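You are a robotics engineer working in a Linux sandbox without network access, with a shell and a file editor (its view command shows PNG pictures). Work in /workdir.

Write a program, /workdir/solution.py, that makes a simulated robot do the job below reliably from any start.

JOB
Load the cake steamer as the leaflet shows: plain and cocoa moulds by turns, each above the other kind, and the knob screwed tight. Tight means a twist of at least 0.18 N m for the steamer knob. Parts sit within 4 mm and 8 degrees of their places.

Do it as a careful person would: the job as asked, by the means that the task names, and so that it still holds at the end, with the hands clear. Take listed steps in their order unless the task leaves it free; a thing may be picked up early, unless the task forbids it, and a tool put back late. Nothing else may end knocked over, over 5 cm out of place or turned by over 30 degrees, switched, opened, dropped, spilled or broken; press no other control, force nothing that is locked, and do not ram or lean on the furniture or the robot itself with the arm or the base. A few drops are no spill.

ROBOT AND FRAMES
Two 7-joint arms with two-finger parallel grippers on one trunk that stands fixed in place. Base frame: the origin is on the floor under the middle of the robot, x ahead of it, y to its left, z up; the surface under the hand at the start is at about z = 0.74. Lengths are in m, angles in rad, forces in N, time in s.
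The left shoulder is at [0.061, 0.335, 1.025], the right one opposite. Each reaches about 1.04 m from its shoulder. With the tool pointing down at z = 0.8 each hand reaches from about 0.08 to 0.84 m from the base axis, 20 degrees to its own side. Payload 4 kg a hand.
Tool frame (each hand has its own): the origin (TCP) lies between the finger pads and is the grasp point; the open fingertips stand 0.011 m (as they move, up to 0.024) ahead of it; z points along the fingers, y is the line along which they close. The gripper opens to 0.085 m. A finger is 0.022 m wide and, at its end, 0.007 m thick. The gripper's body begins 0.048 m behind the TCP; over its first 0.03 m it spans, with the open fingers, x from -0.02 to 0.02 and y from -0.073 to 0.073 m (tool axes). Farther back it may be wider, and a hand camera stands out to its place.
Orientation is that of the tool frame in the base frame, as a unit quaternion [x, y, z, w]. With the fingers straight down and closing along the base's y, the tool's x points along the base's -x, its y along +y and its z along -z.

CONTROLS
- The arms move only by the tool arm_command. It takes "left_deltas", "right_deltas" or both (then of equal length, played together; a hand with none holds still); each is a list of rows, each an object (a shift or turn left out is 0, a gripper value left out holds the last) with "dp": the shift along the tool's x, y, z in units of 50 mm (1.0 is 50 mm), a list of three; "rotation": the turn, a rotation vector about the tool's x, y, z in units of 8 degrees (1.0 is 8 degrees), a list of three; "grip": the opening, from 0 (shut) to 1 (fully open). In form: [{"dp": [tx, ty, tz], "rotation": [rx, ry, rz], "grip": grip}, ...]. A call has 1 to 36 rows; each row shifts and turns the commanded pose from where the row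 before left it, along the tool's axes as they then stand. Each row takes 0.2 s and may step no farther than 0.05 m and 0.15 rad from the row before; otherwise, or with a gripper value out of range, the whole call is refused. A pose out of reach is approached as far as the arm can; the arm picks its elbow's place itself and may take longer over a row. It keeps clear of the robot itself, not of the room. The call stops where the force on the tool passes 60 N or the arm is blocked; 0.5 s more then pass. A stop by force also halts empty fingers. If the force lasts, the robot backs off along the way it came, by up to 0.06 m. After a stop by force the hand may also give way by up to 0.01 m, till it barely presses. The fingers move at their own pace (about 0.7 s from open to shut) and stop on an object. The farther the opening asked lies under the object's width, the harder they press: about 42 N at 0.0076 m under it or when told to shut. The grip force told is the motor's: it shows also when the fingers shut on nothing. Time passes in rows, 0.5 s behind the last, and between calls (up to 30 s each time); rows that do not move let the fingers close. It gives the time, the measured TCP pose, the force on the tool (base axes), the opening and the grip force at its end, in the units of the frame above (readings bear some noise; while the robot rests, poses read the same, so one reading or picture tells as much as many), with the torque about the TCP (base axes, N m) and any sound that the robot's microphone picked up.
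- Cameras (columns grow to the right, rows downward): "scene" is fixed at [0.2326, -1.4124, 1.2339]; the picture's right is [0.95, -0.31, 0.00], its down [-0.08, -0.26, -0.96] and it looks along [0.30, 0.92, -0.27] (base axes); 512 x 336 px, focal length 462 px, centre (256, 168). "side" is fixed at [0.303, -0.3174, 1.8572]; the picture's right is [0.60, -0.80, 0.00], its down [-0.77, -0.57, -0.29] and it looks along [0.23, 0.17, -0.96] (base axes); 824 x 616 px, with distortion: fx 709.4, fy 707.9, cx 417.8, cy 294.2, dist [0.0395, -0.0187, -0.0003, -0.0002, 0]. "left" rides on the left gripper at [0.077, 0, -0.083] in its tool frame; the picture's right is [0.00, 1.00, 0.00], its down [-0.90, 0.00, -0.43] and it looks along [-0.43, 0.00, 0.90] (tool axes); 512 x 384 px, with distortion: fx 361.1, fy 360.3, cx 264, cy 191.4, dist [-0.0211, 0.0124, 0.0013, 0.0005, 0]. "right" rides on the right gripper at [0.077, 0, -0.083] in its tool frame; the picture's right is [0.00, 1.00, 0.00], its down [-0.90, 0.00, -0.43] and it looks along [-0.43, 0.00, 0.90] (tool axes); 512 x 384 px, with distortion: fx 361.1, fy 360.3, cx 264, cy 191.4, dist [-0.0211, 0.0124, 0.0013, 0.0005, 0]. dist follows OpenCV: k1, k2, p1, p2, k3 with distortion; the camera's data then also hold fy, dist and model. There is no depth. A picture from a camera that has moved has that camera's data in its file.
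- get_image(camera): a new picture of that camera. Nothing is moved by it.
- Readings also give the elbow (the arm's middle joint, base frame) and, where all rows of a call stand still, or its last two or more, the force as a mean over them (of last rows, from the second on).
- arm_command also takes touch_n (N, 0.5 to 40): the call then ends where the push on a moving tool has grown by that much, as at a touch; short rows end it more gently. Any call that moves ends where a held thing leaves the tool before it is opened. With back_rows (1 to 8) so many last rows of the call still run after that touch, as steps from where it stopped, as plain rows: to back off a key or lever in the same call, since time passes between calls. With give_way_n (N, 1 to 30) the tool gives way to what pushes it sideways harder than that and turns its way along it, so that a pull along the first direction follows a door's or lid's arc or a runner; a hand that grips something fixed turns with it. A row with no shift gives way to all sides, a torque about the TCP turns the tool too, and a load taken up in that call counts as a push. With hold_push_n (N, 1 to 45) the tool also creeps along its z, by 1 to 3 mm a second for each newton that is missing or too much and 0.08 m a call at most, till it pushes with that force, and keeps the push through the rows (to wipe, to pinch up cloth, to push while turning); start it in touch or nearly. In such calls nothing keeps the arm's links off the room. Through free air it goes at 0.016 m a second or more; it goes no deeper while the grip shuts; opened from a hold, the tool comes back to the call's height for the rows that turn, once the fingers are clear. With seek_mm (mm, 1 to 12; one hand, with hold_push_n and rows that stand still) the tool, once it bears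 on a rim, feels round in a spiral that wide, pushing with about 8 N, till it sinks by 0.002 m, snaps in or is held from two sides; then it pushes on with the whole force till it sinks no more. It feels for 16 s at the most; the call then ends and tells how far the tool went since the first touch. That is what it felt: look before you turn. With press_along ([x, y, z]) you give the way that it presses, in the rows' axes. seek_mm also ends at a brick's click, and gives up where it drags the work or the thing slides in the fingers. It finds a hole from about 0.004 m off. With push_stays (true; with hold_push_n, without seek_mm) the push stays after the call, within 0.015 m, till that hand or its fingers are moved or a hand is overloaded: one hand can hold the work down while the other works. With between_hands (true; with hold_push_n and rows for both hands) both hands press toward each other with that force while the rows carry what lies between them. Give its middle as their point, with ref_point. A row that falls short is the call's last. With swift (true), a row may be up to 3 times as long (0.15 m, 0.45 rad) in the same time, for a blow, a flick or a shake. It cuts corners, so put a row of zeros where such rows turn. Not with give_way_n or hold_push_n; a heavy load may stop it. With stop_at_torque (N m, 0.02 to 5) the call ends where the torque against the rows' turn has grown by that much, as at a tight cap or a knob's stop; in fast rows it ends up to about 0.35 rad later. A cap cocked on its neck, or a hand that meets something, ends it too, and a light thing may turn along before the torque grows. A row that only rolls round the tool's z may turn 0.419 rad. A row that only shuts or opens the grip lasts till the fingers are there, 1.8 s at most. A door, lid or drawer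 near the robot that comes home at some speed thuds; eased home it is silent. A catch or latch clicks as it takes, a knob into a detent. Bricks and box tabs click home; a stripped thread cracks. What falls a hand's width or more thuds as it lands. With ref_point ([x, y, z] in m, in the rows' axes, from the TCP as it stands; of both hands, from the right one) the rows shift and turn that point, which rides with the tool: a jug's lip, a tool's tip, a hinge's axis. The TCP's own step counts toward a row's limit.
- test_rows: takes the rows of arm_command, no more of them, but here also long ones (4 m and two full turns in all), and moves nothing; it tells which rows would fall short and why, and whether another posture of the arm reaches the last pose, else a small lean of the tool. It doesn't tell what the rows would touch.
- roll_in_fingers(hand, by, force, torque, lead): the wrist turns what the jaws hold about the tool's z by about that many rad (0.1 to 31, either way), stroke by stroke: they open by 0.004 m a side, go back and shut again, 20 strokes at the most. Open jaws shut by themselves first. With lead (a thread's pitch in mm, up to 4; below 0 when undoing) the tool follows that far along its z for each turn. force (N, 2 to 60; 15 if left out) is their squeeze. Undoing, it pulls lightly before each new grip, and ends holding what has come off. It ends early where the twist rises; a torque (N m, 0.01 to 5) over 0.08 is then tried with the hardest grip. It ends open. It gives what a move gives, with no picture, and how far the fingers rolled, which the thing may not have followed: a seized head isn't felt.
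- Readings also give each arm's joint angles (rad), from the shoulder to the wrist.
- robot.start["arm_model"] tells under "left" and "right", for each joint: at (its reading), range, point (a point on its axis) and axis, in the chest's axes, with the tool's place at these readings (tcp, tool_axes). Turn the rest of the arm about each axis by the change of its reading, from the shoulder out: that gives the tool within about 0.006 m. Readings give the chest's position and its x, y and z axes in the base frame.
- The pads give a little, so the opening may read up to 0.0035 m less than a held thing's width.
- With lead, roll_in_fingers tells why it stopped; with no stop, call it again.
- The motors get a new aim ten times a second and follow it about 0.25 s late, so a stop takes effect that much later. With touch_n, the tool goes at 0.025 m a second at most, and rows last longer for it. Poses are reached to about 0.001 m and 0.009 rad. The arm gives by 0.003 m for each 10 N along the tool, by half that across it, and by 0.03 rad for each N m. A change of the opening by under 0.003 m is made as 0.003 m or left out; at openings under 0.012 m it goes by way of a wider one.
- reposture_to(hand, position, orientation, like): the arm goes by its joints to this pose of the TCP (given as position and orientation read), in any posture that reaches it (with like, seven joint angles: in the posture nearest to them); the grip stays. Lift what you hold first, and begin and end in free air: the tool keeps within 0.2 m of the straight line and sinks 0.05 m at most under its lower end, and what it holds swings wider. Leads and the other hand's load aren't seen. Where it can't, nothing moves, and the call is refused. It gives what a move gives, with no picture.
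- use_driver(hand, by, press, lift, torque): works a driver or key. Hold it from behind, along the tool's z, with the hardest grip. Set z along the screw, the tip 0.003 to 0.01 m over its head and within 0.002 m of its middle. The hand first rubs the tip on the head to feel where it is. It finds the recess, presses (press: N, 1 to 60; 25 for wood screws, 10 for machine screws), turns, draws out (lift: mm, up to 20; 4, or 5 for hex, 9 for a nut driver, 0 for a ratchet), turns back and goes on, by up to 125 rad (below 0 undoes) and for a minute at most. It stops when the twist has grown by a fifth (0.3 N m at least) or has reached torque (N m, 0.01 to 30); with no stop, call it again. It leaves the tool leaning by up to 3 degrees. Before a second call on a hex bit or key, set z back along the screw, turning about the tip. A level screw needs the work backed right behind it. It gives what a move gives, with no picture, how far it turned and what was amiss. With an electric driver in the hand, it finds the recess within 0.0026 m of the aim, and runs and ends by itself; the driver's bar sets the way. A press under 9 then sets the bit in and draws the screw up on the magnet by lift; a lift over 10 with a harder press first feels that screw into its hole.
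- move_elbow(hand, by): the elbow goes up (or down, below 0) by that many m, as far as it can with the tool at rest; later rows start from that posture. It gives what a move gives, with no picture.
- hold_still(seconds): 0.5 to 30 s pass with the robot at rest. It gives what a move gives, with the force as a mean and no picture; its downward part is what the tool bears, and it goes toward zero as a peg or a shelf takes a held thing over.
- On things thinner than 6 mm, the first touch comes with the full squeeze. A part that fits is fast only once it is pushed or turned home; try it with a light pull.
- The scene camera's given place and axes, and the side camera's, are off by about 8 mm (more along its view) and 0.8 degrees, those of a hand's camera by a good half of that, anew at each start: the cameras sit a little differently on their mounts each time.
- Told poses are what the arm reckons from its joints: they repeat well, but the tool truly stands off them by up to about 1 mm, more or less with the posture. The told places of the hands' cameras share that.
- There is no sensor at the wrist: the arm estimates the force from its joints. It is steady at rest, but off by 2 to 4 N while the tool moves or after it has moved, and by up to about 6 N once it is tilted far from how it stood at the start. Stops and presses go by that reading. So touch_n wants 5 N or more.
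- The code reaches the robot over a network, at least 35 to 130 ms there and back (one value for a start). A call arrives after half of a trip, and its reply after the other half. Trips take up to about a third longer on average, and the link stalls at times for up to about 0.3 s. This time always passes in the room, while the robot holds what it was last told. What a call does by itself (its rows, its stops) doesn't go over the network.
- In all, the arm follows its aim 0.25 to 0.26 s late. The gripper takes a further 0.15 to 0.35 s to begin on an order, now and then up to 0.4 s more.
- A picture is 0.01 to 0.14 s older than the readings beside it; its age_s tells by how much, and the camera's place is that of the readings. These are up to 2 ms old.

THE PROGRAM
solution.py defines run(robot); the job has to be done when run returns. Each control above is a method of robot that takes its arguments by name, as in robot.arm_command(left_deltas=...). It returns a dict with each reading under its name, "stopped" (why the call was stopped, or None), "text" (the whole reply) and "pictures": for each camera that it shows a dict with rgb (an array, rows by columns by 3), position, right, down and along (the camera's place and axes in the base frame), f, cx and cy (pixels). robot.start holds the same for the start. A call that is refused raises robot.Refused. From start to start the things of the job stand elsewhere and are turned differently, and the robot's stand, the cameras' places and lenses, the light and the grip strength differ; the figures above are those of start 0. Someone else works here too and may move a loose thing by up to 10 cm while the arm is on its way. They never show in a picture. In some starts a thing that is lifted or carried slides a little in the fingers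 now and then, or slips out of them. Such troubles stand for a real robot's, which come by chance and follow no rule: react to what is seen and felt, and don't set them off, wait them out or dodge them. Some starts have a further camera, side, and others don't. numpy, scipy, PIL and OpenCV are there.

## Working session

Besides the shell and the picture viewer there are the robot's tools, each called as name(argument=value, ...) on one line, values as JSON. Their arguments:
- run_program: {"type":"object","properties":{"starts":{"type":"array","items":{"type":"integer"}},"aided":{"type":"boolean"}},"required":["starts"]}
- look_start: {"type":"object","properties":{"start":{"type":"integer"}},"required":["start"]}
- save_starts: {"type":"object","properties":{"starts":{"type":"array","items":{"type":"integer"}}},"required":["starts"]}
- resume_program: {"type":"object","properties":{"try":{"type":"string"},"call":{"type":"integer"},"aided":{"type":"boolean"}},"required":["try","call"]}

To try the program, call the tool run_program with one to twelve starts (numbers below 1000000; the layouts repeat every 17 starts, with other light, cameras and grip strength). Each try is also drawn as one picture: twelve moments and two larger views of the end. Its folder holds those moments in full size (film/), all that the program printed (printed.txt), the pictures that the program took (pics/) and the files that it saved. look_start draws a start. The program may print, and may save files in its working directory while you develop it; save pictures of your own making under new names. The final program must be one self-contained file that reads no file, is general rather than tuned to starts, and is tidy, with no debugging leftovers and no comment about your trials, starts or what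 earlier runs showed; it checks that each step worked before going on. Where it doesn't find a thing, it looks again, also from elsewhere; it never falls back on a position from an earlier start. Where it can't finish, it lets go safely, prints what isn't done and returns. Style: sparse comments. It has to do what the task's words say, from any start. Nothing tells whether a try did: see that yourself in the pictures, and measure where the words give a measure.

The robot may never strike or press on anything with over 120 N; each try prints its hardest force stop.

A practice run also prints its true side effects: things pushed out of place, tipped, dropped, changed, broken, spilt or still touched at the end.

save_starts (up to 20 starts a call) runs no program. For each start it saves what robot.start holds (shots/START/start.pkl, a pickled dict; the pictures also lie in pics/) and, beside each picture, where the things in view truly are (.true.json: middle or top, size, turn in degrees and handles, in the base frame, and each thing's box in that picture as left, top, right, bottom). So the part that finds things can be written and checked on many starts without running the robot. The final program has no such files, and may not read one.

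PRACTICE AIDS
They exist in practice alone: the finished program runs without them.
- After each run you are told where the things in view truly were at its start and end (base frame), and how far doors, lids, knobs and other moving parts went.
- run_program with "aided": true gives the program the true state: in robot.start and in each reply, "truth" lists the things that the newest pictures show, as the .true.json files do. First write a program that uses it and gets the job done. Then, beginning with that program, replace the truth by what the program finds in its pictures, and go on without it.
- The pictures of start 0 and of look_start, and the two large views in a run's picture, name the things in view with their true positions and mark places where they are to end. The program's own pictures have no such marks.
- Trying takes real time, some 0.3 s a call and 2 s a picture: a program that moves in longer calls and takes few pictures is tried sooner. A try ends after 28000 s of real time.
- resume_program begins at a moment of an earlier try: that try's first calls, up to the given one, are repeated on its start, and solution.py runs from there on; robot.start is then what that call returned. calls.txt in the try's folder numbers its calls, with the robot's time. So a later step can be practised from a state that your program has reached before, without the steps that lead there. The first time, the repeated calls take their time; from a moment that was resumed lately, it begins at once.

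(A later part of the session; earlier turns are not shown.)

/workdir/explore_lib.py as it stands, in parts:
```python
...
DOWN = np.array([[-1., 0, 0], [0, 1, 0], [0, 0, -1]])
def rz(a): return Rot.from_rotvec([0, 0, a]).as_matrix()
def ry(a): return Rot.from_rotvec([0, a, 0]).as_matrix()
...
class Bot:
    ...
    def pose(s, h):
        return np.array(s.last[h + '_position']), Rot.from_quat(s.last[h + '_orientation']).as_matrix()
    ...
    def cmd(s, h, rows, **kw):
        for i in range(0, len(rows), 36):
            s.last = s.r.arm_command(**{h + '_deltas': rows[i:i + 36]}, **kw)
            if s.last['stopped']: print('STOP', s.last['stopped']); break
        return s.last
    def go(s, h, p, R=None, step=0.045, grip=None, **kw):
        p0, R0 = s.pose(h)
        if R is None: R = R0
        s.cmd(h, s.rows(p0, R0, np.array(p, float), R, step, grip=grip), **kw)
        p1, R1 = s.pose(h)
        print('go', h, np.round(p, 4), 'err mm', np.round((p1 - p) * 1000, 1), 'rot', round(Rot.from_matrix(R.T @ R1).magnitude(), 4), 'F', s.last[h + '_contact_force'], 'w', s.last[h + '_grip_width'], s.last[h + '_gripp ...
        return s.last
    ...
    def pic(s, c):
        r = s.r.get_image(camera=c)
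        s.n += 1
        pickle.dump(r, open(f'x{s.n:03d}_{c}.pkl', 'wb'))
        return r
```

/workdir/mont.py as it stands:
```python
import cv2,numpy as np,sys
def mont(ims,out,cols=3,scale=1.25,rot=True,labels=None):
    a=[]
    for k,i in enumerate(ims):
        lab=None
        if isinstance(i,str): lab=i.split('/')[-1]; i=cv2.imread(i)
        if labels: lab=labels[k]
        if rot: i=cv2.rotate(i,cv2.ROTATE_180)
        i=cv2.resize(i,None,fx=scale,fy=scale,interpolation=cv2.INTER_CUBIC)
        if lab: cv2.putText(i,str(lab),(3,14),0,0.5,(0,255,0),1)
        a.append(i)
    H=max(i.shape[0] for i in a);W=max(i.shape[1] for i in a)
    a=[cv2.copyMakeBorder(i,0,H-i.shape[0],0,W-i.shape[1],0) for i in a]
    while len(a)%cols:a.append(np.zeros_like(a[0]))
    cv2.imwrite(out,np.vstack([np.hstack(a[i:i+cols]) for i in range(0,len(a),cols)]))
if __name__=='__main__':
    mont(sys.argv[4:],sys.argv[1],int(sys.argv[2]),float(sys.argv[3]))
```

View /workdir/v/a.jpg

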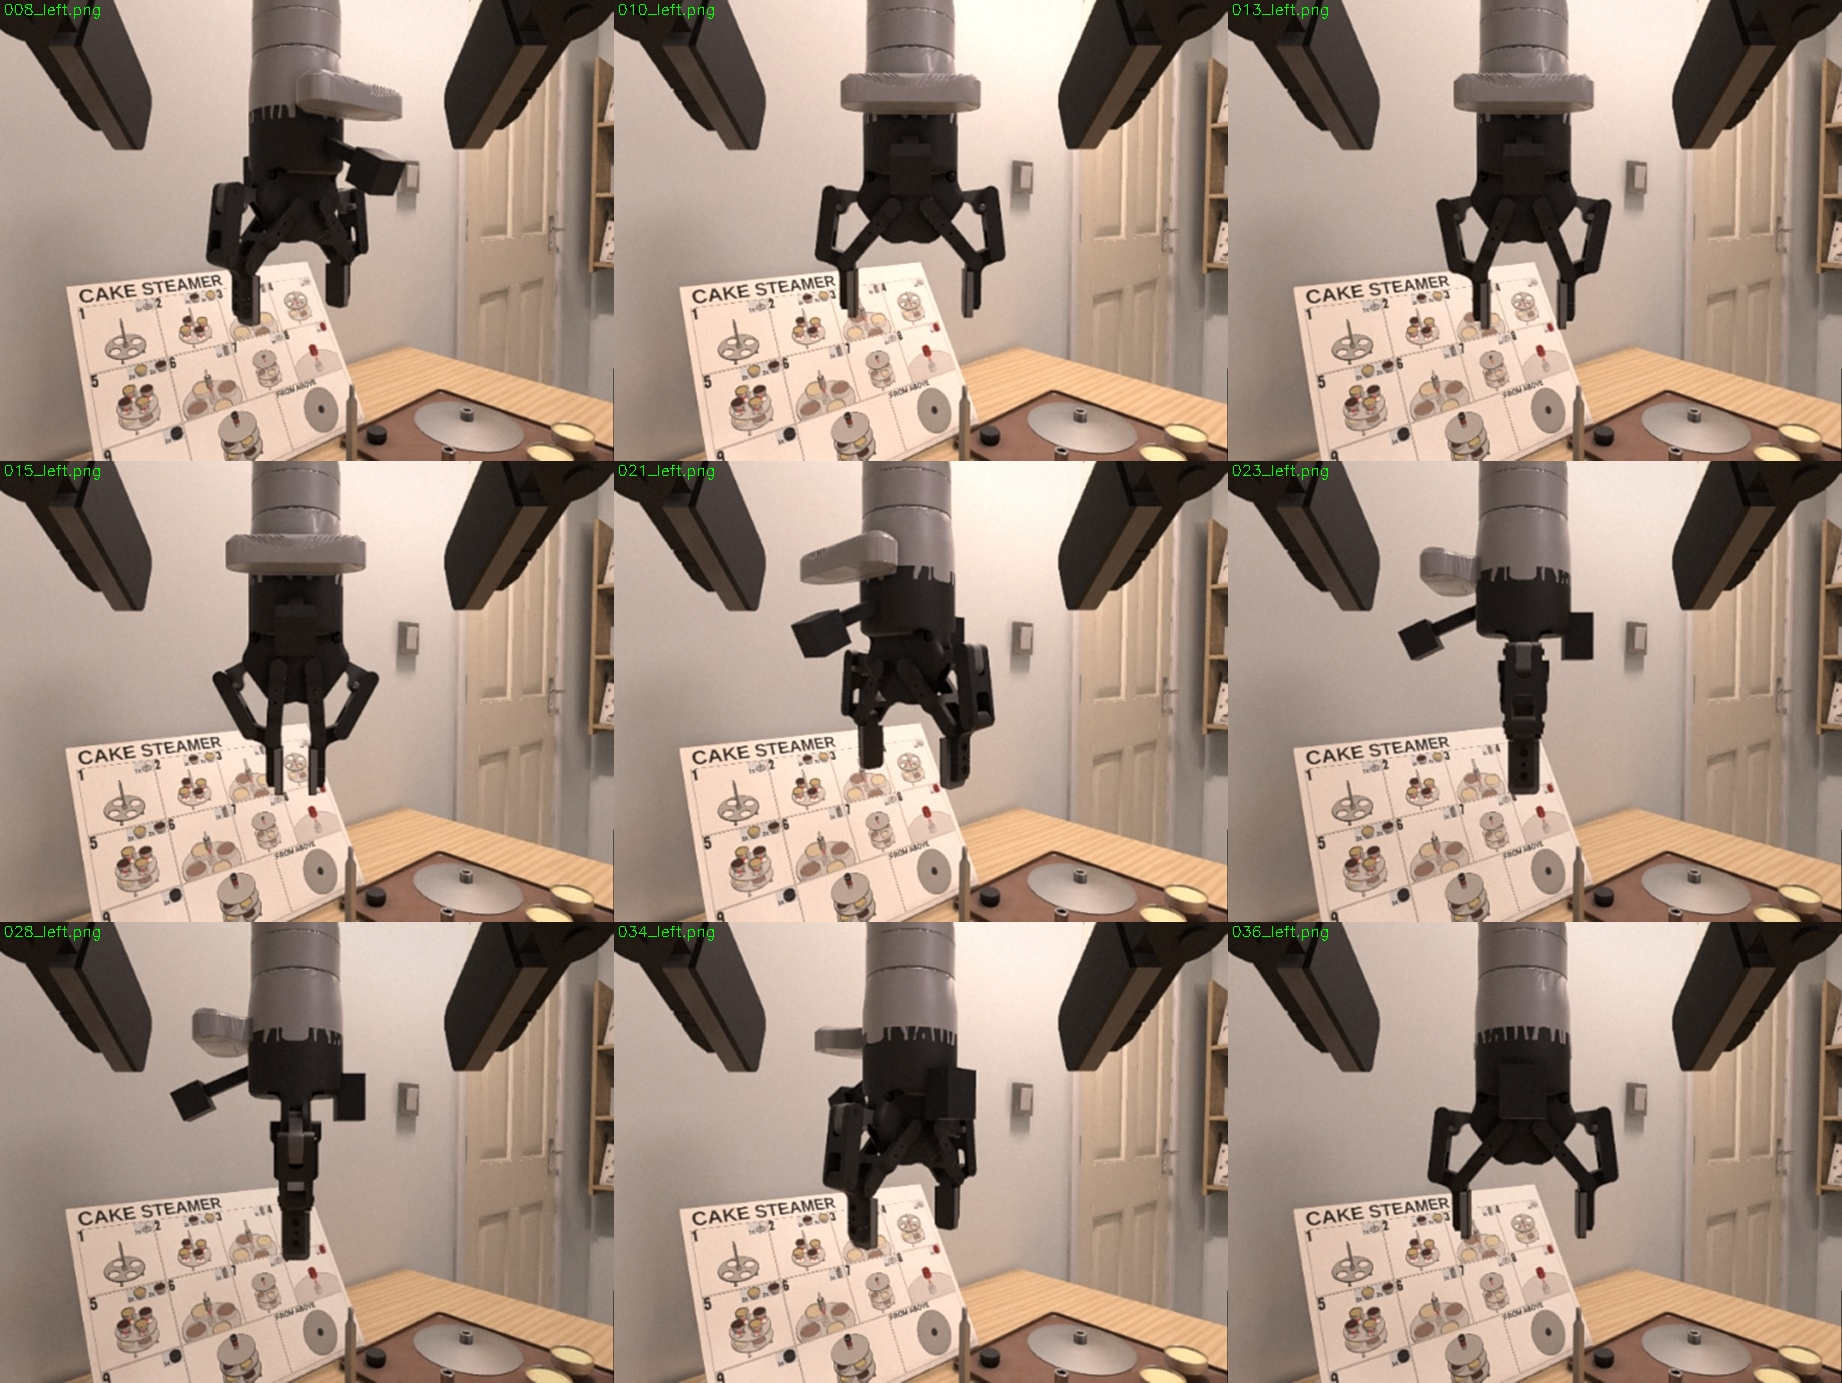

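```bash
cd /workdir; cat > vis0.py <<'EOF'
import numpy as np, cv2, pickle, glob, json
from scipy.spatial.transform import Rotation as Rot
from scipy.optimize import least_squares
class View:
    def __init__(s, pic, hand):
        s.hand=hand; s.rgb=pic['rgb']; s.img=cv2.GaussianBlur(pic['rgb'].astype(np.float32),(0,0),0.6)
        s.p0=np.array(pic['position'],float)
        A=np.array([pic['right'],pic['down'],pic['along']],float).T
        U,_,Vt=np.linalg.svd(A); s.R0=U@Vt
        s.f=np.array([pic['f'],pic.get('fy',pic['f'])]); s.c=np.array([pic['cx'],pic['cy']]); s.k=np.array(pic.get('dist',np.zeros(5)))
    def proj(s,P,cal=np.zeros(7)):
        R=s.R0@Rot.from_rotvec(cal[3:6]).as_matrix(); p=s.p0+s.R0@cal[:3]
        q=(P-p)@R; x=q[...,0]/q[...,2]; y=q[...,1]/q[...,2]; r2=x*x+y*y; k1,k2,p1,p2,k3=s.k
        g=1+r2*(k1+r2*(k2+r2*k3))
        return np.stack([x*g+2*p1*x*y+p2*(r2+2*x*x), y*g+p1*(r2+2*y*y)+2*p2*x*y],-1)*s.f*(1+cal[6])+s.c-0.5
    def sample(s,uv):
        return cv2.remap(s.img,uv[...,0].astype(np.float32),uv[...,1].astype(np.float32),cv2.INTER_CUBIC,borderMode=cv2.BORDER_REPLICATE)
    def edges(s,uv,n,reach):
        t=np.arange(-reach-1,reach+1.01,0.5)
        tang=np.stack([-n[:,1],n[:,0]],1)
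        pr=sum(s.sample(uv[:,None]+t[None,:,None]*n[:,None]+o*tang[:,None]) for o in(-1,0,1))/3
        g=np.linalg.norm(pr[:,2:]-pr[:,:-2],axis=2); t=t[1:-1]
        pk=np.zeros_like(g); pk[:,1:-1]=(g[:,1:-1]>=g[:,2:])&(g[:,1:-1]>g[:,:-2])
        i=np.argmax(pk*g*np.exp(-0.5*(t/reach)**2),1); i=np.clip(i,1,len(t)-2); a=np.arange(len(i))
        g0,g1,g2=g[a,i-1],g[a,i],g[a,i+1]
        d=t[i]+0.5*np.clip(0.5*(g0-g2)/(g0-2*g1+g2-1e-6),-1,1)
        ok=(pk[a,i]>0)&(g1>8)&(uv[:,0]>4)&(uv[:,0]<507)&(uv[:,1]>4)&(uv[:,1]<379)&~((uv[:,1]>235)&((uv[:,0]<135)|(uv[:,0]>380)))
        return d,ok
def load(run):
    V=[]
    for f in sorted(glob.glob(f'runs/{run}/x*.pkl')):
        r=pickle.load(open(f,'rb')); h=list(r['pictures'])[0]; V.append(View(r['pictures'][h],h))
    return V
def circ(c,r,a): return np.stack([c[0]+r*np.cos(a),c[1]+r*np.sin(a),c[2]+0*a],-1)
EOF
cat > ba0.py <<'EOF'
from vis0 import *
V=load('003_start0')
P=dict(sx=.646,sy=-.144,syaw=np.radians(4),sz=.770,R=.085,hr=.023,ho=.051,th=.003,tx=.717,ty=.155,tyaw=0.,tz=.747,cx=.71,cy=-.498,cz=.745,chr=.010,chz=.770,cbr=.006,
  px=.659,py=-.353,pz=.778,pr=.009,pb=.006,qx=.61,qy=.08,kx=.777,ky=-.345,kz=.762,kr=.016,gx=.796,gy=-.01,gz=.764,gr=.012,gb=.006,thr=.010,thz=.762,shz=.784)
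for h in 'lr':
    for i in range(7):P[f'{h}{i}']=0.
prior={k:.002 for k in P}; prior.update(syaw=.02,tyaw=.02,sz=.005,shz=.005)
for k in 'sx sy tx ty cx cy px py qx qy kx ky gx gy pz kz gz chz thz R'.split(): prior[k]=.0004
for h in 'lr':
    for i in range(7):prior[f'{h}{i}']=[.004,.004,.004,.01,.01,.01,.002][i]
for j in range(len(V)):
    for i in range(6):P[f'v{j}_{i}']=0.;prior[f'v{j}_{i}']=.0004 if i<3 else .001
keys=list(P);x0=np.array([P[k] for k in keys]);sg=np.array([prior[k] for k in keys]);x=x0.copy()
def cal(p,j):
    h=V[j].hand[0];return np.array([p[f'{h}{i}']+(p[f'v{j}_{i}'] if i<6 else 0) for i in range(7)])
def circles(p,j):
    C=[]
    def plate(x,y,z,yaw):
        C.append(([x,y,z],p['R'],'far'));C.append(([x,y,z-p['th']],p['R'],'near'))
        for k in range(4):
            a=yaw+np.pi/4+k*np.pi/2;c=[x+p['ho']*np.cos(a),y+p['ho']*np.sin(a),z];C.append((c,p['hr'],'all'))
    if j in(0,1,2,4,5):plate(p['sx'],p['sy'],p['sz'],p['syaw'])
    if j in(4,5):C.append(([p['sx'],p['sy'],p['shz']],p['thr'],'near'))
    if j in(13,14,15):plate(p['tx'],p['ty'],p['tz'],p['tyaw']);C.append(([p['tx'],p['ty'],p['thz']],p['thr'],'all'))
    if j in(7,8,9,10,11,12):C.append(([p['cx'],p['cy'],p['cz']],p['R'],'far'))
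    if j in(10,11,12):C.append(([p['cx'],p['cy'],p['chz']],p['chr'],'all'));C.append(([p['cx'],p['cy'],p['chz']],p['cbr'],'all'))
    if j in(0,7,8,12):C.append(([p['px'],p['py'],p['pz']],p['pr'],'all'));C.append(([p['px'],p['py'],p['pz']],p['pb'],'all'))
    if j in(13,17):C.append(([p['qx'],p['qy'],p['pz']],p['pr'],'all'));C.append(([p['qx'],p['qy'],p['pz']],p['pb'],'all'))
    if j in(0,1,7,8,9,12):C.append(([p['kx'],p['ky'],p['kz']],p['kr'],'far'))
    if j in(0,1,2,3,15,16):C.append(([p['gx'],p['gy'],p['gz']],p['gr'],'all'));C.append(([p['gx'],p['gy'],p['gz']],p['gb'],'all'))
    return C
def pts(p,j,da=0):
    out=[]
    for c,r,m in circles(p,j):
        n=int(20+r*900)
        az=np.arctan2(P['sy']*0+c[1]-V[j].p0[1],c[0]-V[j].p0[0])
        a={'all':np.linspace(0,2*np.pi,n,endpoint=False),'far':az+np.linspace(-1.7,1.7,n),'near':az+np.pi+np.linspace(-1.1,1.1,n//2)}[m]
        out.append(circ(c,r,a+da))
    return V[j].proj(np.vstack(out),cal(p,j))
Nf={}
import functools
_c=circles
def pts(p,j,da=0):
    out=[]
    for (c,r,m),(c0,r0,_) in zip(circles(p,j),circles(P,j)):
        n=int(20+r0*900);az=np.arctan2(c0[1]-V[j].p0[1],c0[0]-V[j].p0[0])
        a={'all':np.linspace(0,2*np.pi,n,endpoint=False),'far':az+np.linspace(-1.7,1.7,n),'near':az+np.pi+np.linspace(-1.1,1.1,n//2)}[m]
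        out.append(circ(c,r,a+da))
    return V[j].proj(np.vstack(out),cal(p,j))
J=[j for j in range(len(V)) if j!=6]
for reach in (16,16,12,10,8,6,4,3,2,2,2):
    p=dict(zip(keys,x));obs={}
    for j in J:
        uv=pts(p,j);t=pts(p,j,.01)-uv;n=np.stack([t[:,1],-t[:,0]],1);n/=np.linalg.norm(n,axis=1)[:,None]
        d,ok=V[j].edges(uv,n,reach);obs[j]=(uv+d[:,None]*n,n,ok)
    def res(x):
        p=dict(zip(keys,x));return np.concatenate([((pts(p,j)-obs[j][0])*obs[j][1]).sum(1)[obs[j][2]] for j in J])
    r=res(x);Jm=np.stack([(res(x+1e-3*sg*e)-r)/1e-3 for e in np.eye(len(x))],1);dx=np.zeros(len(x))
    for it in range(10):
        w=1/(1+((r+Jm@dx)/(reach*.2))**2)/max(1,reach*.2)**2
        dx=-np.linalg.solve(Jm.T@(Jm*w[:,None])+np.eye(len(x)),Jm.T@(w*r)+(x-x0)/sg)
    x=x+dx*sg;print(reach,len(r),np.median(abs(res(x))))
p=dict(zip(keys,x));print({k:round(float(v),4) for k,v in p.items() if k[0]!='v'})
for j in J:print(j,np.round([p[f'v{j}_{i}']*1000 for i in range(6)],2))
pickle.dump(p,open('ba0.pkl','wb'))
from mont import mont
ims=[]
for j in (0,1,5,8,11,14):
    im=cv2.resize(V[j].rgb[...,::-1],None,fx=2,fy=2)
    for u in pts(p,j):
        if abs(u).max()<2000:cv2.circle(im,(int(u[0]*2+1),int(u[1]*2+1)),1,(0,255,0),-1)
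    ims.append(im)
mont(ims,'v/a.jpg',3,0.62)
EOF
python3 ba0.py
```

```text
16 3374 0.8060673452054332
16 3392 0.35049099455560717
12 3385 0.27613062031177865
10 3385 0.2510994732690761
8 3382 0.21539621606182235
6 3382 0.18887985734755258
4 3367 0.15986829781841608
3 3347 0.15505969787408616
2 3329 0.14832121733824843
2 3328 0.1487354338952327
2 3332 0.1477175452122244
{'sx': 0.646, 'sy': -0.1442, 'syaw': 0.0769, 'sz': 0.7723, 'R': 0.0843, 'hr': 0.0235, 'ho': 0.0523, 'th': 0.0018, 'tx': 0.7171, 'ty': 0.155, 'tyaw': -0.0007, 'tz': 0.748, 'cx': 0.7099, 'cy': -0.4977, 'cz': 0.7472, 'chr': 0.0062, 'chz': 0.77, 'cbr': 0.0062, 'px': 0.659, 'py': -0.3532, 'pz': 0.7778, 'pr': 0.0062, 'pb': 0.0062, 'qx': 0.6099, 'qy': 0.0802, 'kx': 0.7769, 'ky': -0.3451, 'kz': 0.762, 'kr': 0.0156, 'gx': 0.7959, 'gy': -0.0101, 'gz': 0.7641, 'gr': 0.0125, 'gb': 0.0059, 'thr': 0.0044, 'thz': 0.762, 'shz': 0.7864, 'l0': 0.0015, 'l1': -0.0008, 'l2': -0.0052, 'l3': -0.003, 'l4': -0.0044, 'l5': 0.0038, 'l6': -0.0018, 'r0': 0.0001, 'r1': 0.0047, 'r2': 0.0075, 'r3': -0.007, 'r4': 0.0027, 'r5': 0.004, 'r6': -0.0001}
0 [ 0.05  0.03 -0.09 -0.21  0.26  0.63]
1 [-0.11  0.05 -0.2   0.11 -0.64 -0.09]
2 [ 0.08  0.19  0.07 -0.67  0.11  0.24]
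3 [ 0.28 -0.2  -0.14  0.56  0.69  0.12]
4 [ 0.04 -0.22  0.03 -0.01  0.03 -0.39]
5 [ 0.05 -0.08  0.22  0.21 -0.11 -0.18]
7 [-0.32  0.34  0.12 -0.2  -0.28 -0.02]
8 [ 0.17 -0.04  0.13  0.24  0.32 -0.24]
9 [-0.02  0.18 -0.03 -0.17 -0.02 -0.01]
10 [ 0.38  0.03  0.08 -0.36  0.47  0.16]
11 [-0.45 -0.17  0.08  0.51 -0.77 -0.18]
12 [-0.15 -0.06 -0.21 -0.07 -0.03  0.  ]
13 [-0.23 -0.11 -0.11  0.25 -0.26 -0.1 ]
14 [ 0.15  0.1   0.16 -0.31  0.04  0.17]
15 [-0.16 -0.07 -0.09  0.1  -0.1  -0.13]
16 [ 0.25 -0.12  0.01  0.14  0.25 -0.  ]
17 [ 0.    0.19 -0.02 -0.21  0.02  0.11]
```

View /workdir/v/a.jpg

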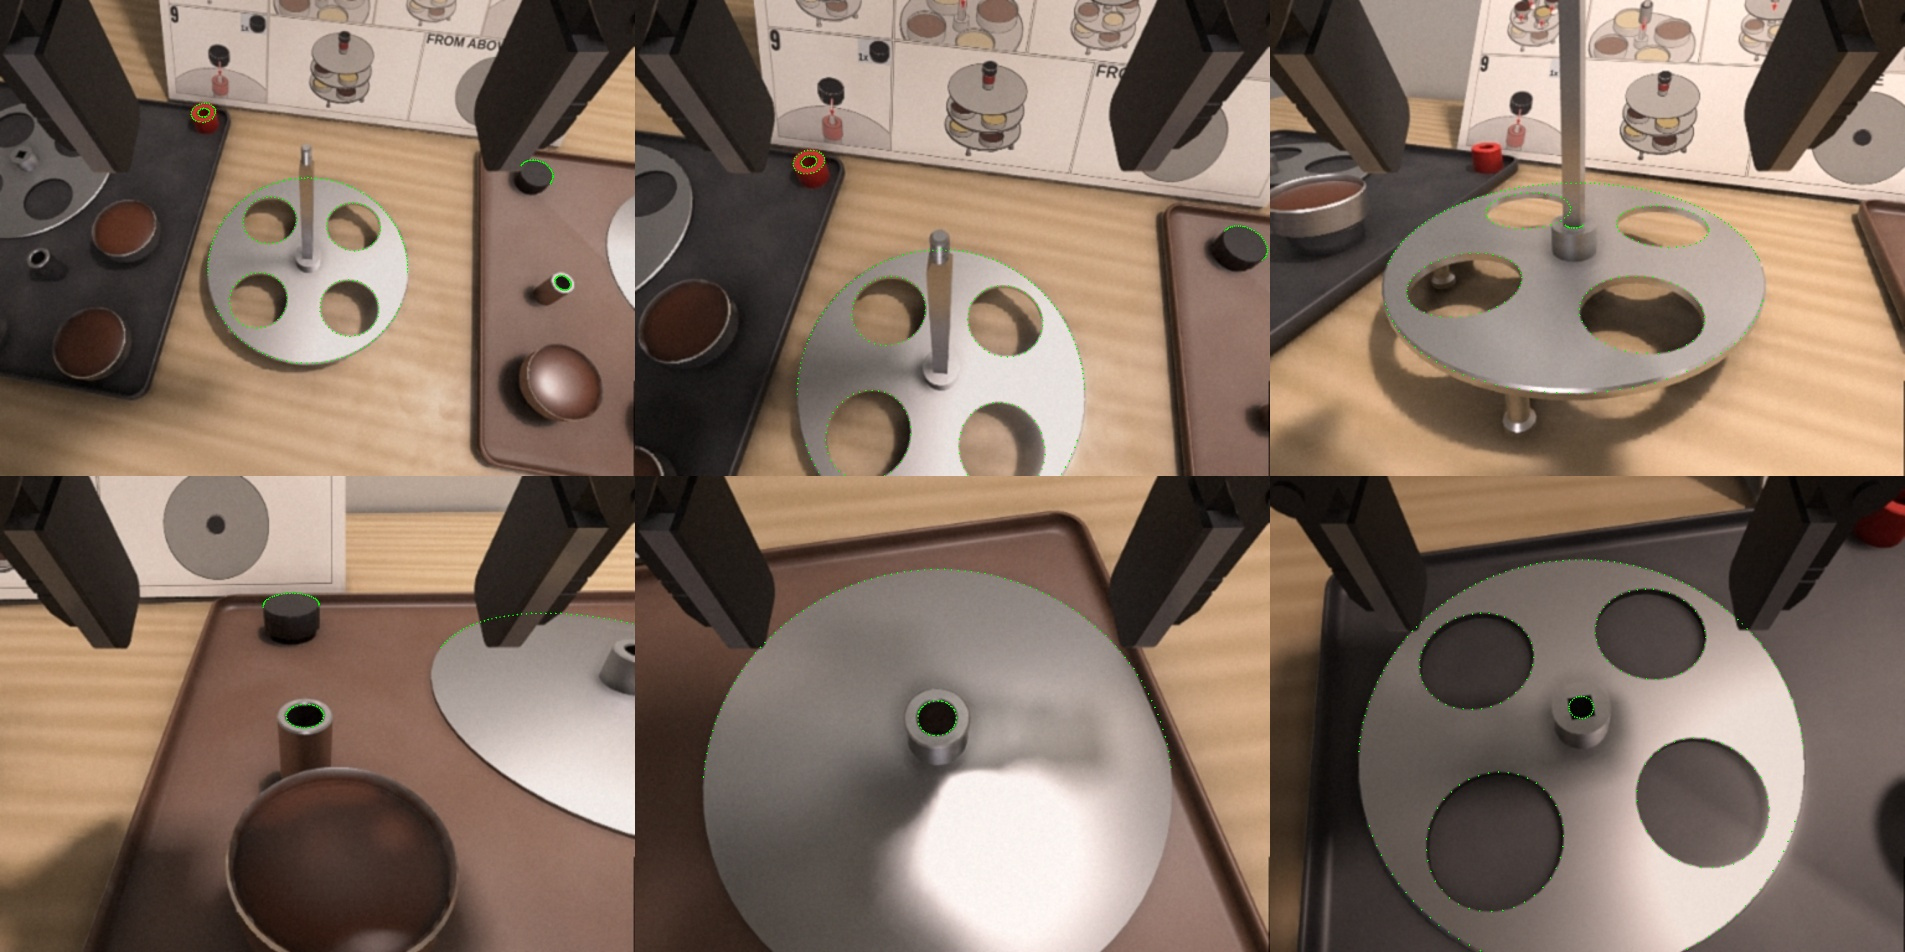

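```bash
cd /workdir; cat > meas.py <<'EOF'
from vis0 import *
from mont import mont
V=load('003_start0');p=pickle.load(open('ba0.pkl','rb'))
def cal(j,h=None):
    if h: return np.array([p[f'{h}{i}'] for i in range(7)])
    h=V[j].hand[0];return np.array([p[f'{h}{i}']+(p[f'v{j}_{i}'] if i<6 else 0) for i in range(7)])
def rect(v,c,o,ex,ez,x0,x1,z0,z1,ppm,step,gam=1.):
    xs=np.arange(x0,x1,1/ppm);zs=np.arange(z1,z0,-1/ppm)
    P=o+xs[None,:,None]*1e-3*ex+zs[:,None,None]*1e-3*ez
    im=(255*(np.clip(v.sample(v.proj(P,c)),0,255)/255)**gam).astype(np.uint8)[...,::-1].copy();ov=im.copy()
    for x in range(int(np.ceil(x0/step))*step,x1,step):
        u=int((x-x0)*ppm);cv2.line(ov,(u,0),(u,9999),(0,255,0),1);cv2.putText(im,str(x),(u+1,im.shape[0]-3),0,.35,(0,255,255),1)
    for z in range(int(np.ceil(z0/step))*step,z1,step):
        u=int((z1-z)*ppm);cv2.line(ov,(0,u),(9999,u),(0,255,0),1);cv2.putText(im,str(z),(1,u-1),0,.35,(0,255,255),1)
    return cv2.addWeighted(im,.75,ov,.25,0)
def side(j,xy,w,z0,z1,ppm,step=5,gam=1):
    d=np.array(xy)-V[j].p0[:2];d/=np.linalg.norm(d)
    return rect(V[j],cal(j),np.array([*xy,0]),np.array([d[1],-d[0],0]),np.array([0,0,1.]),-w,w,z0,z1,ppm,step,gam)
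if __name__=='__main__':
    S=(p['sx'],p['sy'])
    ims=[side(3,S,15,893,935,12),side(5,S,20,760,802,12),side(6,(.608,-.362),32,735,790,8,5,.7),side(10,(p['cx'],p['cy']),20,745,785,12),side(15,(p['tx'],p['ty']),20,735,775,12),
     rect(V[14],cal(14),np.array([p['tx'],p['ty'],.762]),np.array([0,-1.,0]),np.array([1.,0,0]),-15,15,-15,15,16,2),
     rect(V[7],cal(7),np.array([p['px'],p['py'],.778]),np.array([0,-1.,0]),np.array([1.,0,0]),-15,15,-15,15,16,2),
     side(9,(p['kx'],p['ky']),20,730,775,11,5,.5)]
    mont(ims,'v/a.jpg',4,0.95,False)
    W=load('004_start0');T=np.array([.62,-.05,1.03]);ims=[]
    for j,h in((1,-40),(2,-40),(3,-40),(6,-130)):
        a=np.radians(h);e=np.array([-np.sin(a),np.cos(a),0]) if h==-40 else np.array([np.cos(a),np.sin(a),0])*-1
        ims.append(rect(W[j],cal(0,'l'),T,e,np.array([0,0,1.]),-80 if h==-40 else -70,80 if h==-40 else 105,-35,190,2.9,10,.55))
    mont(ims,'v/b.jpg',4,0.97,False)
EOF
python3 meas.py
```

```text
(no output)
```

View /workdir/v/a.jpg

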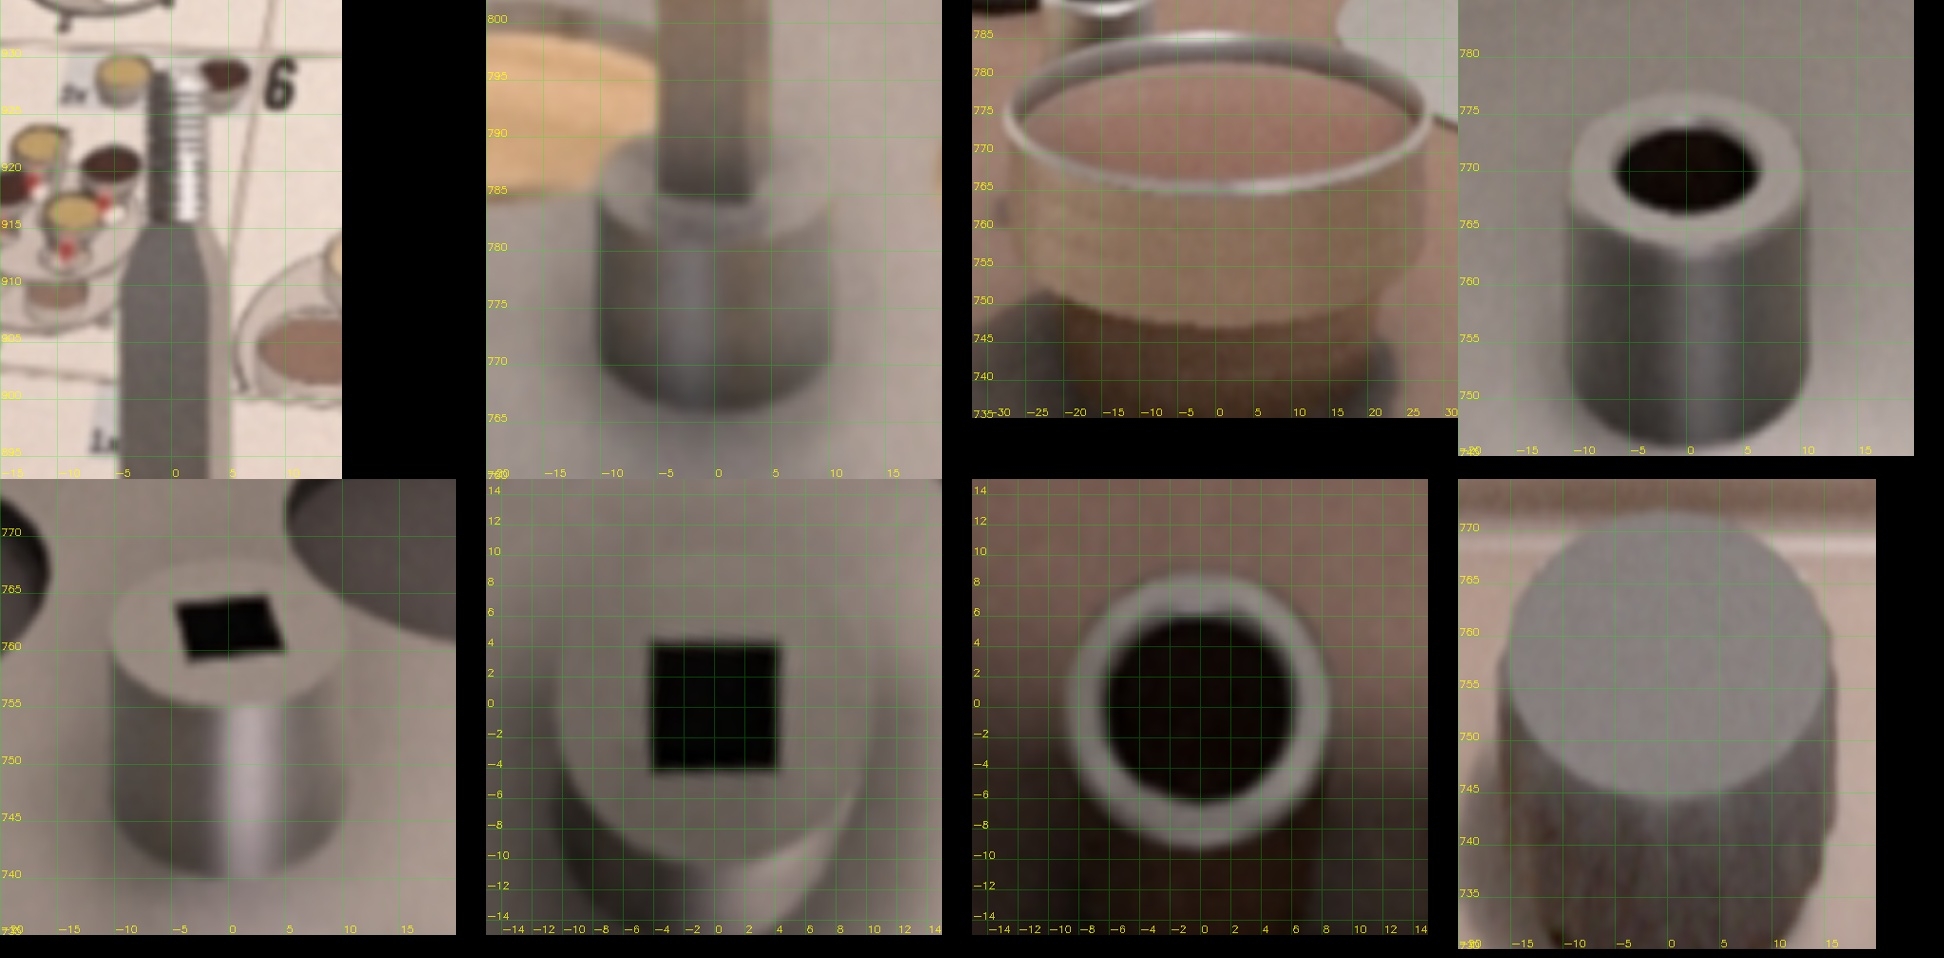

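View /workdir/v/b.jpg

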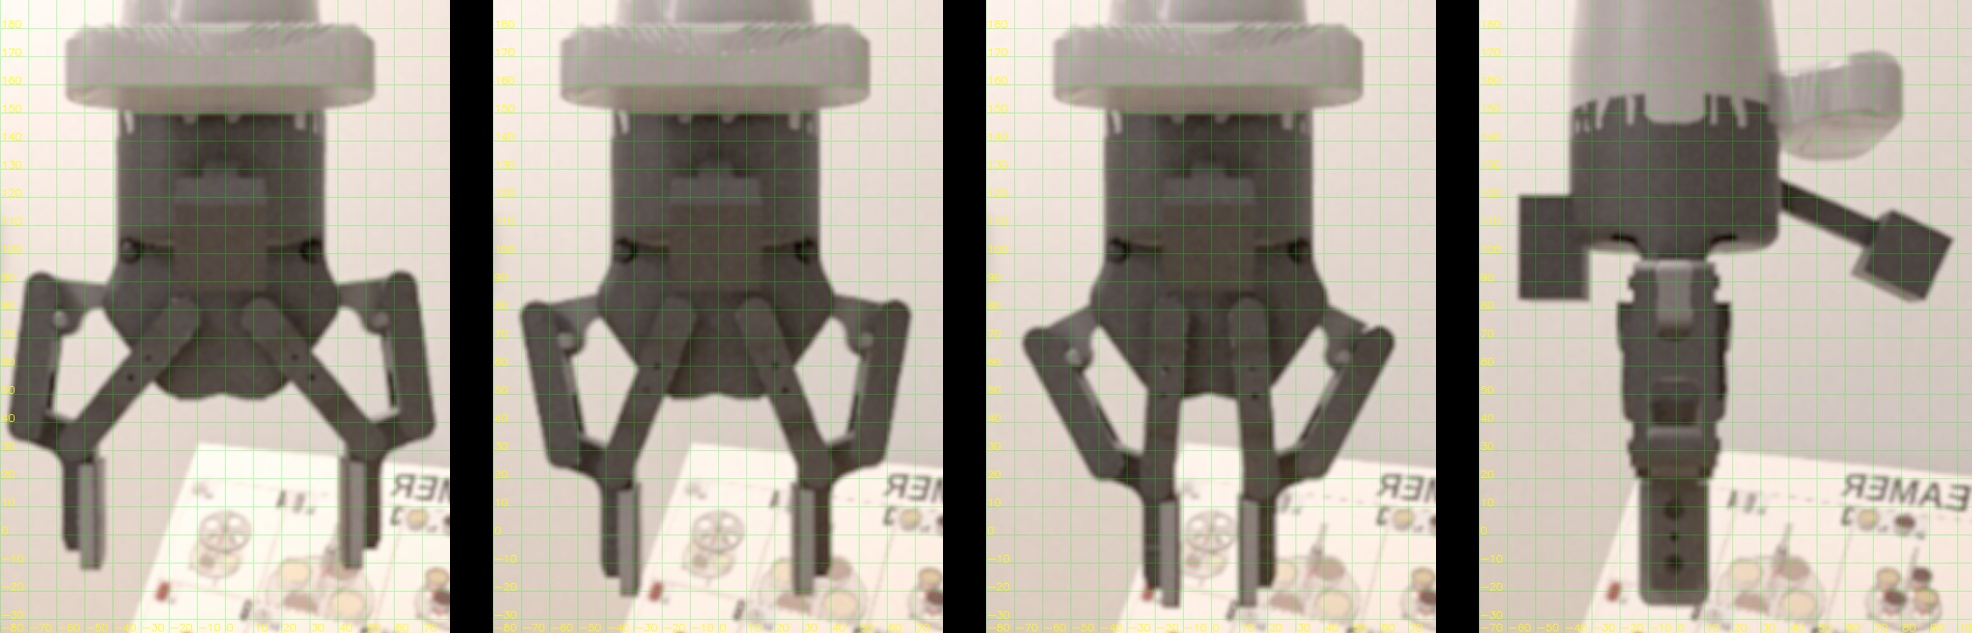

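```bash
cd /workdir
cat explore_lib.py > solution.py; cat >> solution.py <<'EOF'

def run(robot):
    b = Bot(robot)
    D = np.radians
    R = rz(D(10)) @ ry(D(-35)) @ DOWN
    T = np.array([0.62, -0.16, 0.98])
    b.go('right', T, R)
    for i in range(3):
        b.cmd('right', [{'dp': [0, 0, 0]}]); print('zero', np.round((b.pose('right')[0] - T) * 1000, 1), b.last['t'])
    for i in range(4):
        b.go('right', T, R)
    for d in ([.001, 0, 0], [.001, .001, 0], [0, .001, .001], [0, 0, 0], [.003, 0, 0], [0, 0, 0]):
        b.go('right', T + d, R)
    for i in range(4):
        b.cmd('right', [{'dp': list(R.T @ [0, 0, -.001] / .05)}]); print('down1', np.round((b.pose('right')[0] - T) * 1000, 1))
    for i in range(3):
        b.go('right', T + [0, 0, .06], R, step=0.01)
        b.go('right', T, R, step=0.005, touch_n=6)
    print(b.last['text'])
    b.go('left', [0.5, 0.25, 0.93], rz(D(40)) @ ry(D(-35)) @ DOWN); b.pic('left')
    b.go('left', [0.6, 0.15, 0.9], rz(D(70)) @ ry(D(-35)) @ DOWN); b.pic('left')
EOF
python3 -c "
import pickle,glob
for f in sorted(glob.glob('runs/003_start0/x*.pkl'))[:8]:
    r=pickle.load(open(f,'rb'));print(f[-14:],[t['centre'] for t in r['truth'] if 'cocoa' in t['name'] and t['centre'][1]<-.3] if isinstance(r['truth'],list) else r['truth'])
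"
```

```text
x001_right.pkl [[0.58, -0.349, 0.76], [0.413, -0.412, 0.756]]
x002_right.pkl [[0.58, -0.349, 0.76], [0.413, -0.412, 0.756]]
x003_right.pkl [[0.58, -0.349, 0.76], [0.413, -0.412, 0.756]]
x004_right.pkl [[0.58, -0.349, 0.76], [0.413, -0.412, 0.756]]
x005_right.pkl [[0.58, -0.349, 0.76], [0.413, -0.412, 0.756]]
x006_right.pkl [[0.58, -0.349, 0.76], [0.413, -0.412, 0.756]]
x007_right.pkl [[0.608, -0.362, 0.76], [0.413, -0.412, 0.756]]
x008_right.pkl [[0.608, -0.362, 0.76], [0.413, -0.412, 0.756]]
```

run_program(starts=[0], aided=true)

```text
start 0: the program ran to its end; ended at 32 s after 28 calls; force stops 0; side effects: none; picture: runs/005_start0/film.png
truly, at the start (base frame, m): steamer stand middle [0.646, -0.144, 0.834], turned 4.0 degrees; steamer tier middle [0.717, 0.155, 0.753], turned -90.0 degrees; drip cover middle [0.71, -0.498, 0.757], turned 79.0 degrees; spacer tube middle [0.61, 0.08, 0.761], turned 85.0 degrees; spacer tube middle [0.659, -0.353, 0.761], turned 180.0 degrees; grip sleeve middle [0.796, -0.01, 0.754], turned 80.0 degrees; plain batter mould middle [0.542, 0.116, 0.76], turned -164.0 degrees; cocoa batter mould middle [0.55, 0.011, 0.76], turned 135.0 degrees; cocoa batter mould middle [0.65, 0.018, 0.76], turned -90.0 degrees; plain batter mould middle [0.539, 0.212, 0.76], turned -11.0 degrees; cocoa batter mould middle [0.58, -0.349, 0.76], turned 161.0 degrees; plain batter mould middle [0.565, -0.535, 0.76], turned -90.0 degrees; plain batter mould middle [0.565, -0.445, 0.76], turned -90.0 degrees; cocoa batter mould middle [0.413, -0.412, 0.756], turned -82.0 degrees; steamer knob middle [0.777, -0.345, 0.753], turned -90.0 degrees; brown baking tray middle [0.665, -0.44, 0.746], turned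 -90.0 degrees
truly, at the end (base frame, m): steamer stand middle [0.646, -0.144, 0.834], turned 4.0 degrees; steamer tier middle [0.717, 0.155, 0.753], turned -90.0 degrees; drip cover middle [0.71, -0.498, 0.757], turned 79.0 degrees; spacer tube middle [0.61, 0.08, 0.761], turned 85.0 degrees; spacer tube middle [0.659, -0.353, 0.761], turned 180.0 degrees; grip sleeve middle [0.796, -0.01, 0.754], turned 80.0 degrees; plain batter mould middle [0.542, 0.116, 0.76], turned -164.0 degrees; cocoa batter mould middle [0.55, 0.011, 0.76], turned 135.0 degrees; cocoa batter mould middle [0.65, 0.018, 0.76], turned -90.0 degrees; plain batter mould middle [0.539, 0.212, 0.76], turned -11.0 degrees; cocoa batter mould middle [0.58, -0.349, 0.76], turned 161.0 degrees; plain batter mould middle [0.565, -0.535, 0.76], turned -90.0 degrees; plain batter mould middle [0.565, -0.445, 0.76], turned -90.0 degrees; cocoa batter mould middle [0.413, -0.412, 0.756], turned -82.0 degrees; steamer knob middle [0.777, -0.345, 0.753], turned -90.0 degrees; black baking tray middle [0.665, 0.11, 0.746], turned -90.0 degrees
r mm [ 0.   0.3 -0.1] rot 0.0024 F [-0.1, 0.6, -1.1] w 0.0851 0.0 t 10.1
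go right [ 0.623 -0.16   0.98 ] err mm [0.2 0.3 0.1] rot 0.0024 F [0.0, 0.8, 0.3] w 0.0851 0.1 t 10.8
go right [ 0.62 -0.16  0.98] err mm [-0.1  0.  -0.1] rot 0.006 F [0.1, 1.1, -1.6] w 0.0851 0.0 t 11.6
down1 [ 0.   0.  -0.9]
down1 [-0.1  0.3 -2. ]
down1 [-0.3  0.1 -3.3]
down1 [-0.2  0.3 -4.3]
go right [ 0.62 -0.16  1.04] err mm [ 0.  -0.6  0.5] rot 0.0061 F [2.2, -0.1, -4.1] w 0.0851 0.1 t 16.6
STOP stopped in row 9 (right hand): the force on the tool changed by as much as was asked; the commanded pose now lies on the row's line, as far along as the tool got
go right [ 0.62 -0.16  0.98] err mm [ 0.5 -0.5 25.1] rot 0.0024 F [-0.2, 1.0, -0.1] w 0.0851 0.1 t 19.1
go right [ 0.62 -0.16  1.04] err mm [-0.6  0.3  0.3] rot 0.0029 F [1.8, -0.8, -1.4] w 0.0851 0.1 t 20.5
go right [ 0.62 -0.16  0.98] err mm [ 0.4  0.6 -0.1] rot 0.0018 F [-0.8, -0.8, 1.7] w 0.0851 0.1 t 23.6
go right [ 0.62 -0.16  1.04] err mm [-0.3 -0.3  0.7] rot 0.0043 F [1.2, -1.3, -4.0] w 0.0851 0.1 t 25.6
STOP stopped in row 10 (right hand): the force on the tool changed by as much as was asked; the commanded pose now lies on the row's line, as far along as the tool got
go right [ 0.62 -0.16  0.98] err mm [-0.1 -0.9 23.5] rot 0.007 F [-0.6, -1.6, 0.2] w 0.0851 0.1 t 28.1
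t: 28.1
left_position: [0.4417, 0.1277, 1.1172]
left_orientation: [-0.001, 1.0, 0.0, 0.001]
left_contact_force: [0.9, 1.2, -0.8]
left_torque: [-0.26, 0.08, -0.04]
left_grip_width: 0.0851
left_gripper_force: 0.0
left_joint angles: [0.169, 0.318, -0.466, 1.283, 0.143, 1.571, 2.525]
left_elbow: [0.1879, 0.314, 1.425]
right_position: [0.6199, -0.1609, 1.0035]
right_orientation: [-0.086, 0.95, 0.025, 0.298]
right_contact_force: [-0.6, -1.6, 0.2]
right_torque: [0.08, -0.04, -0.03]
right_grip_width: 0.0851
right_gripper_force: 0.1
right_joint angles: [-0.145, 0.431, -0.681, 1.756, 0.808, 0.567, 2.32]
right_elbow: [0.229, -0.3608, 1.4089]
right joints allow a turn about the tool's z of: [6.283, -1.047]
chest position: [-0.0001, -0.0001, 1.0248]
chest axes: [[1.0, 0.0, 0.0], [0.0, 1.0, 0.0], [0.0, 0.0, 1.0]]
stopped in row 10 (right hand): the force on the tool changed by as much as was asked; the commanded pose now lies on the row's line, as far along as the tool got
go left [0.5  0.25 0.93] err mm [-0.4  0.2  0.5] rot 0.0065 F [-1.1, 0.3, -0.5] w 0.0851 0.0 t 30.2
go left [0.6  0.15 0.9 ] err mm [ 0.1  0.7 -1.2] rot 0.0077 F [-3.3, 0.7, 0.1] w 0.0851 0.0 t 31.7
```

```bash
cd /workdir; head -14 runs/005_start0/printed.txt | cut -c1-110; python3 mont.py v/a.jpg 2 1.2 $(ls runs/005_start0/pics/*.png | grep -v 000_)
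```

```text
go right [ 0.62 -0.16  0.98] err mm [ 0.2 -0.3  1. ] rot 0.0056 F [-0.1, 0.6, -1.5] w 0.0851 0.0 t 1.6
zero [-0.1 -0.7  0.7] 2.4
zero [ 0.  -0.7  0.7] 3.1
zero [ 0.  -0.7  0.6] 3.9
go right [ 0.62 -0.16  0.98] err mm [ 0.5  0.3 -0.2] rot 0.0026 F [0.9, -0.9, -0.6] w 0.0851 0.0 t 4.7
go right [ 0.62 -0.16  0.98] err mm [ 0.5  0.4 -0.1] rot 0.0026 F [1.0, -0.8, -0.6] w 0.0851 0.1 t 5.4
go right [ 0.62 -0.16  0.98] err mm [-1.  -0.5 -0.5] rot 0.0026 F [0.0, -0.8, -1.5] w 0.0851 0.1 t 6.2
go right [ 0.62 -0.16  0.98] err mm [0.2 0.  1.3] rot 0.0082 F [-0.9, -1.7, -1.3] w 0.0851 0.0 t 7.0
go right [ 0.621 -0.16   0.98 ] err mm [ 0.3  0.2 -1.2] rot 0.0077 F [1.2, -1.2, 1.2] w 0.0851 0.0 t 7.7
go right [ 0.621 -0.159  0.98 ] err mm [-0.6 -0.3  1.1] rot 0.0084 F [1.4, -0.5, -1.4] w 0.0851 0.0 t 8.5
go right [ 0.62  -0.159  0.981] err mm [ 0.3 -0.2 -0.7] rot 0.005 F [-0.8, -0.1, -0.5] w 0.0851 0.1 t 9.3
go right [ 0.62 -0.16  0.98] err mm [ 0.   0.3 -0.1] rot 0.0024 F [-0.1, 0.6, -1.1] w 0.0851 0.0 t 10.1
go right [ 0.623 -0.16   0.98 ] err mm [0.2 0.3 0.1] rot 0.0024 F [0.0, 0.8, 0.3] w 0.0851 0.1 t 10.8
go right [ 0.62 -0.16  0.98] err mm [-0.1  0.  -0.1] rot 0.006 F [0.1, 1.1, -1.6] w 0.0851 0.0 t 11.6
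```

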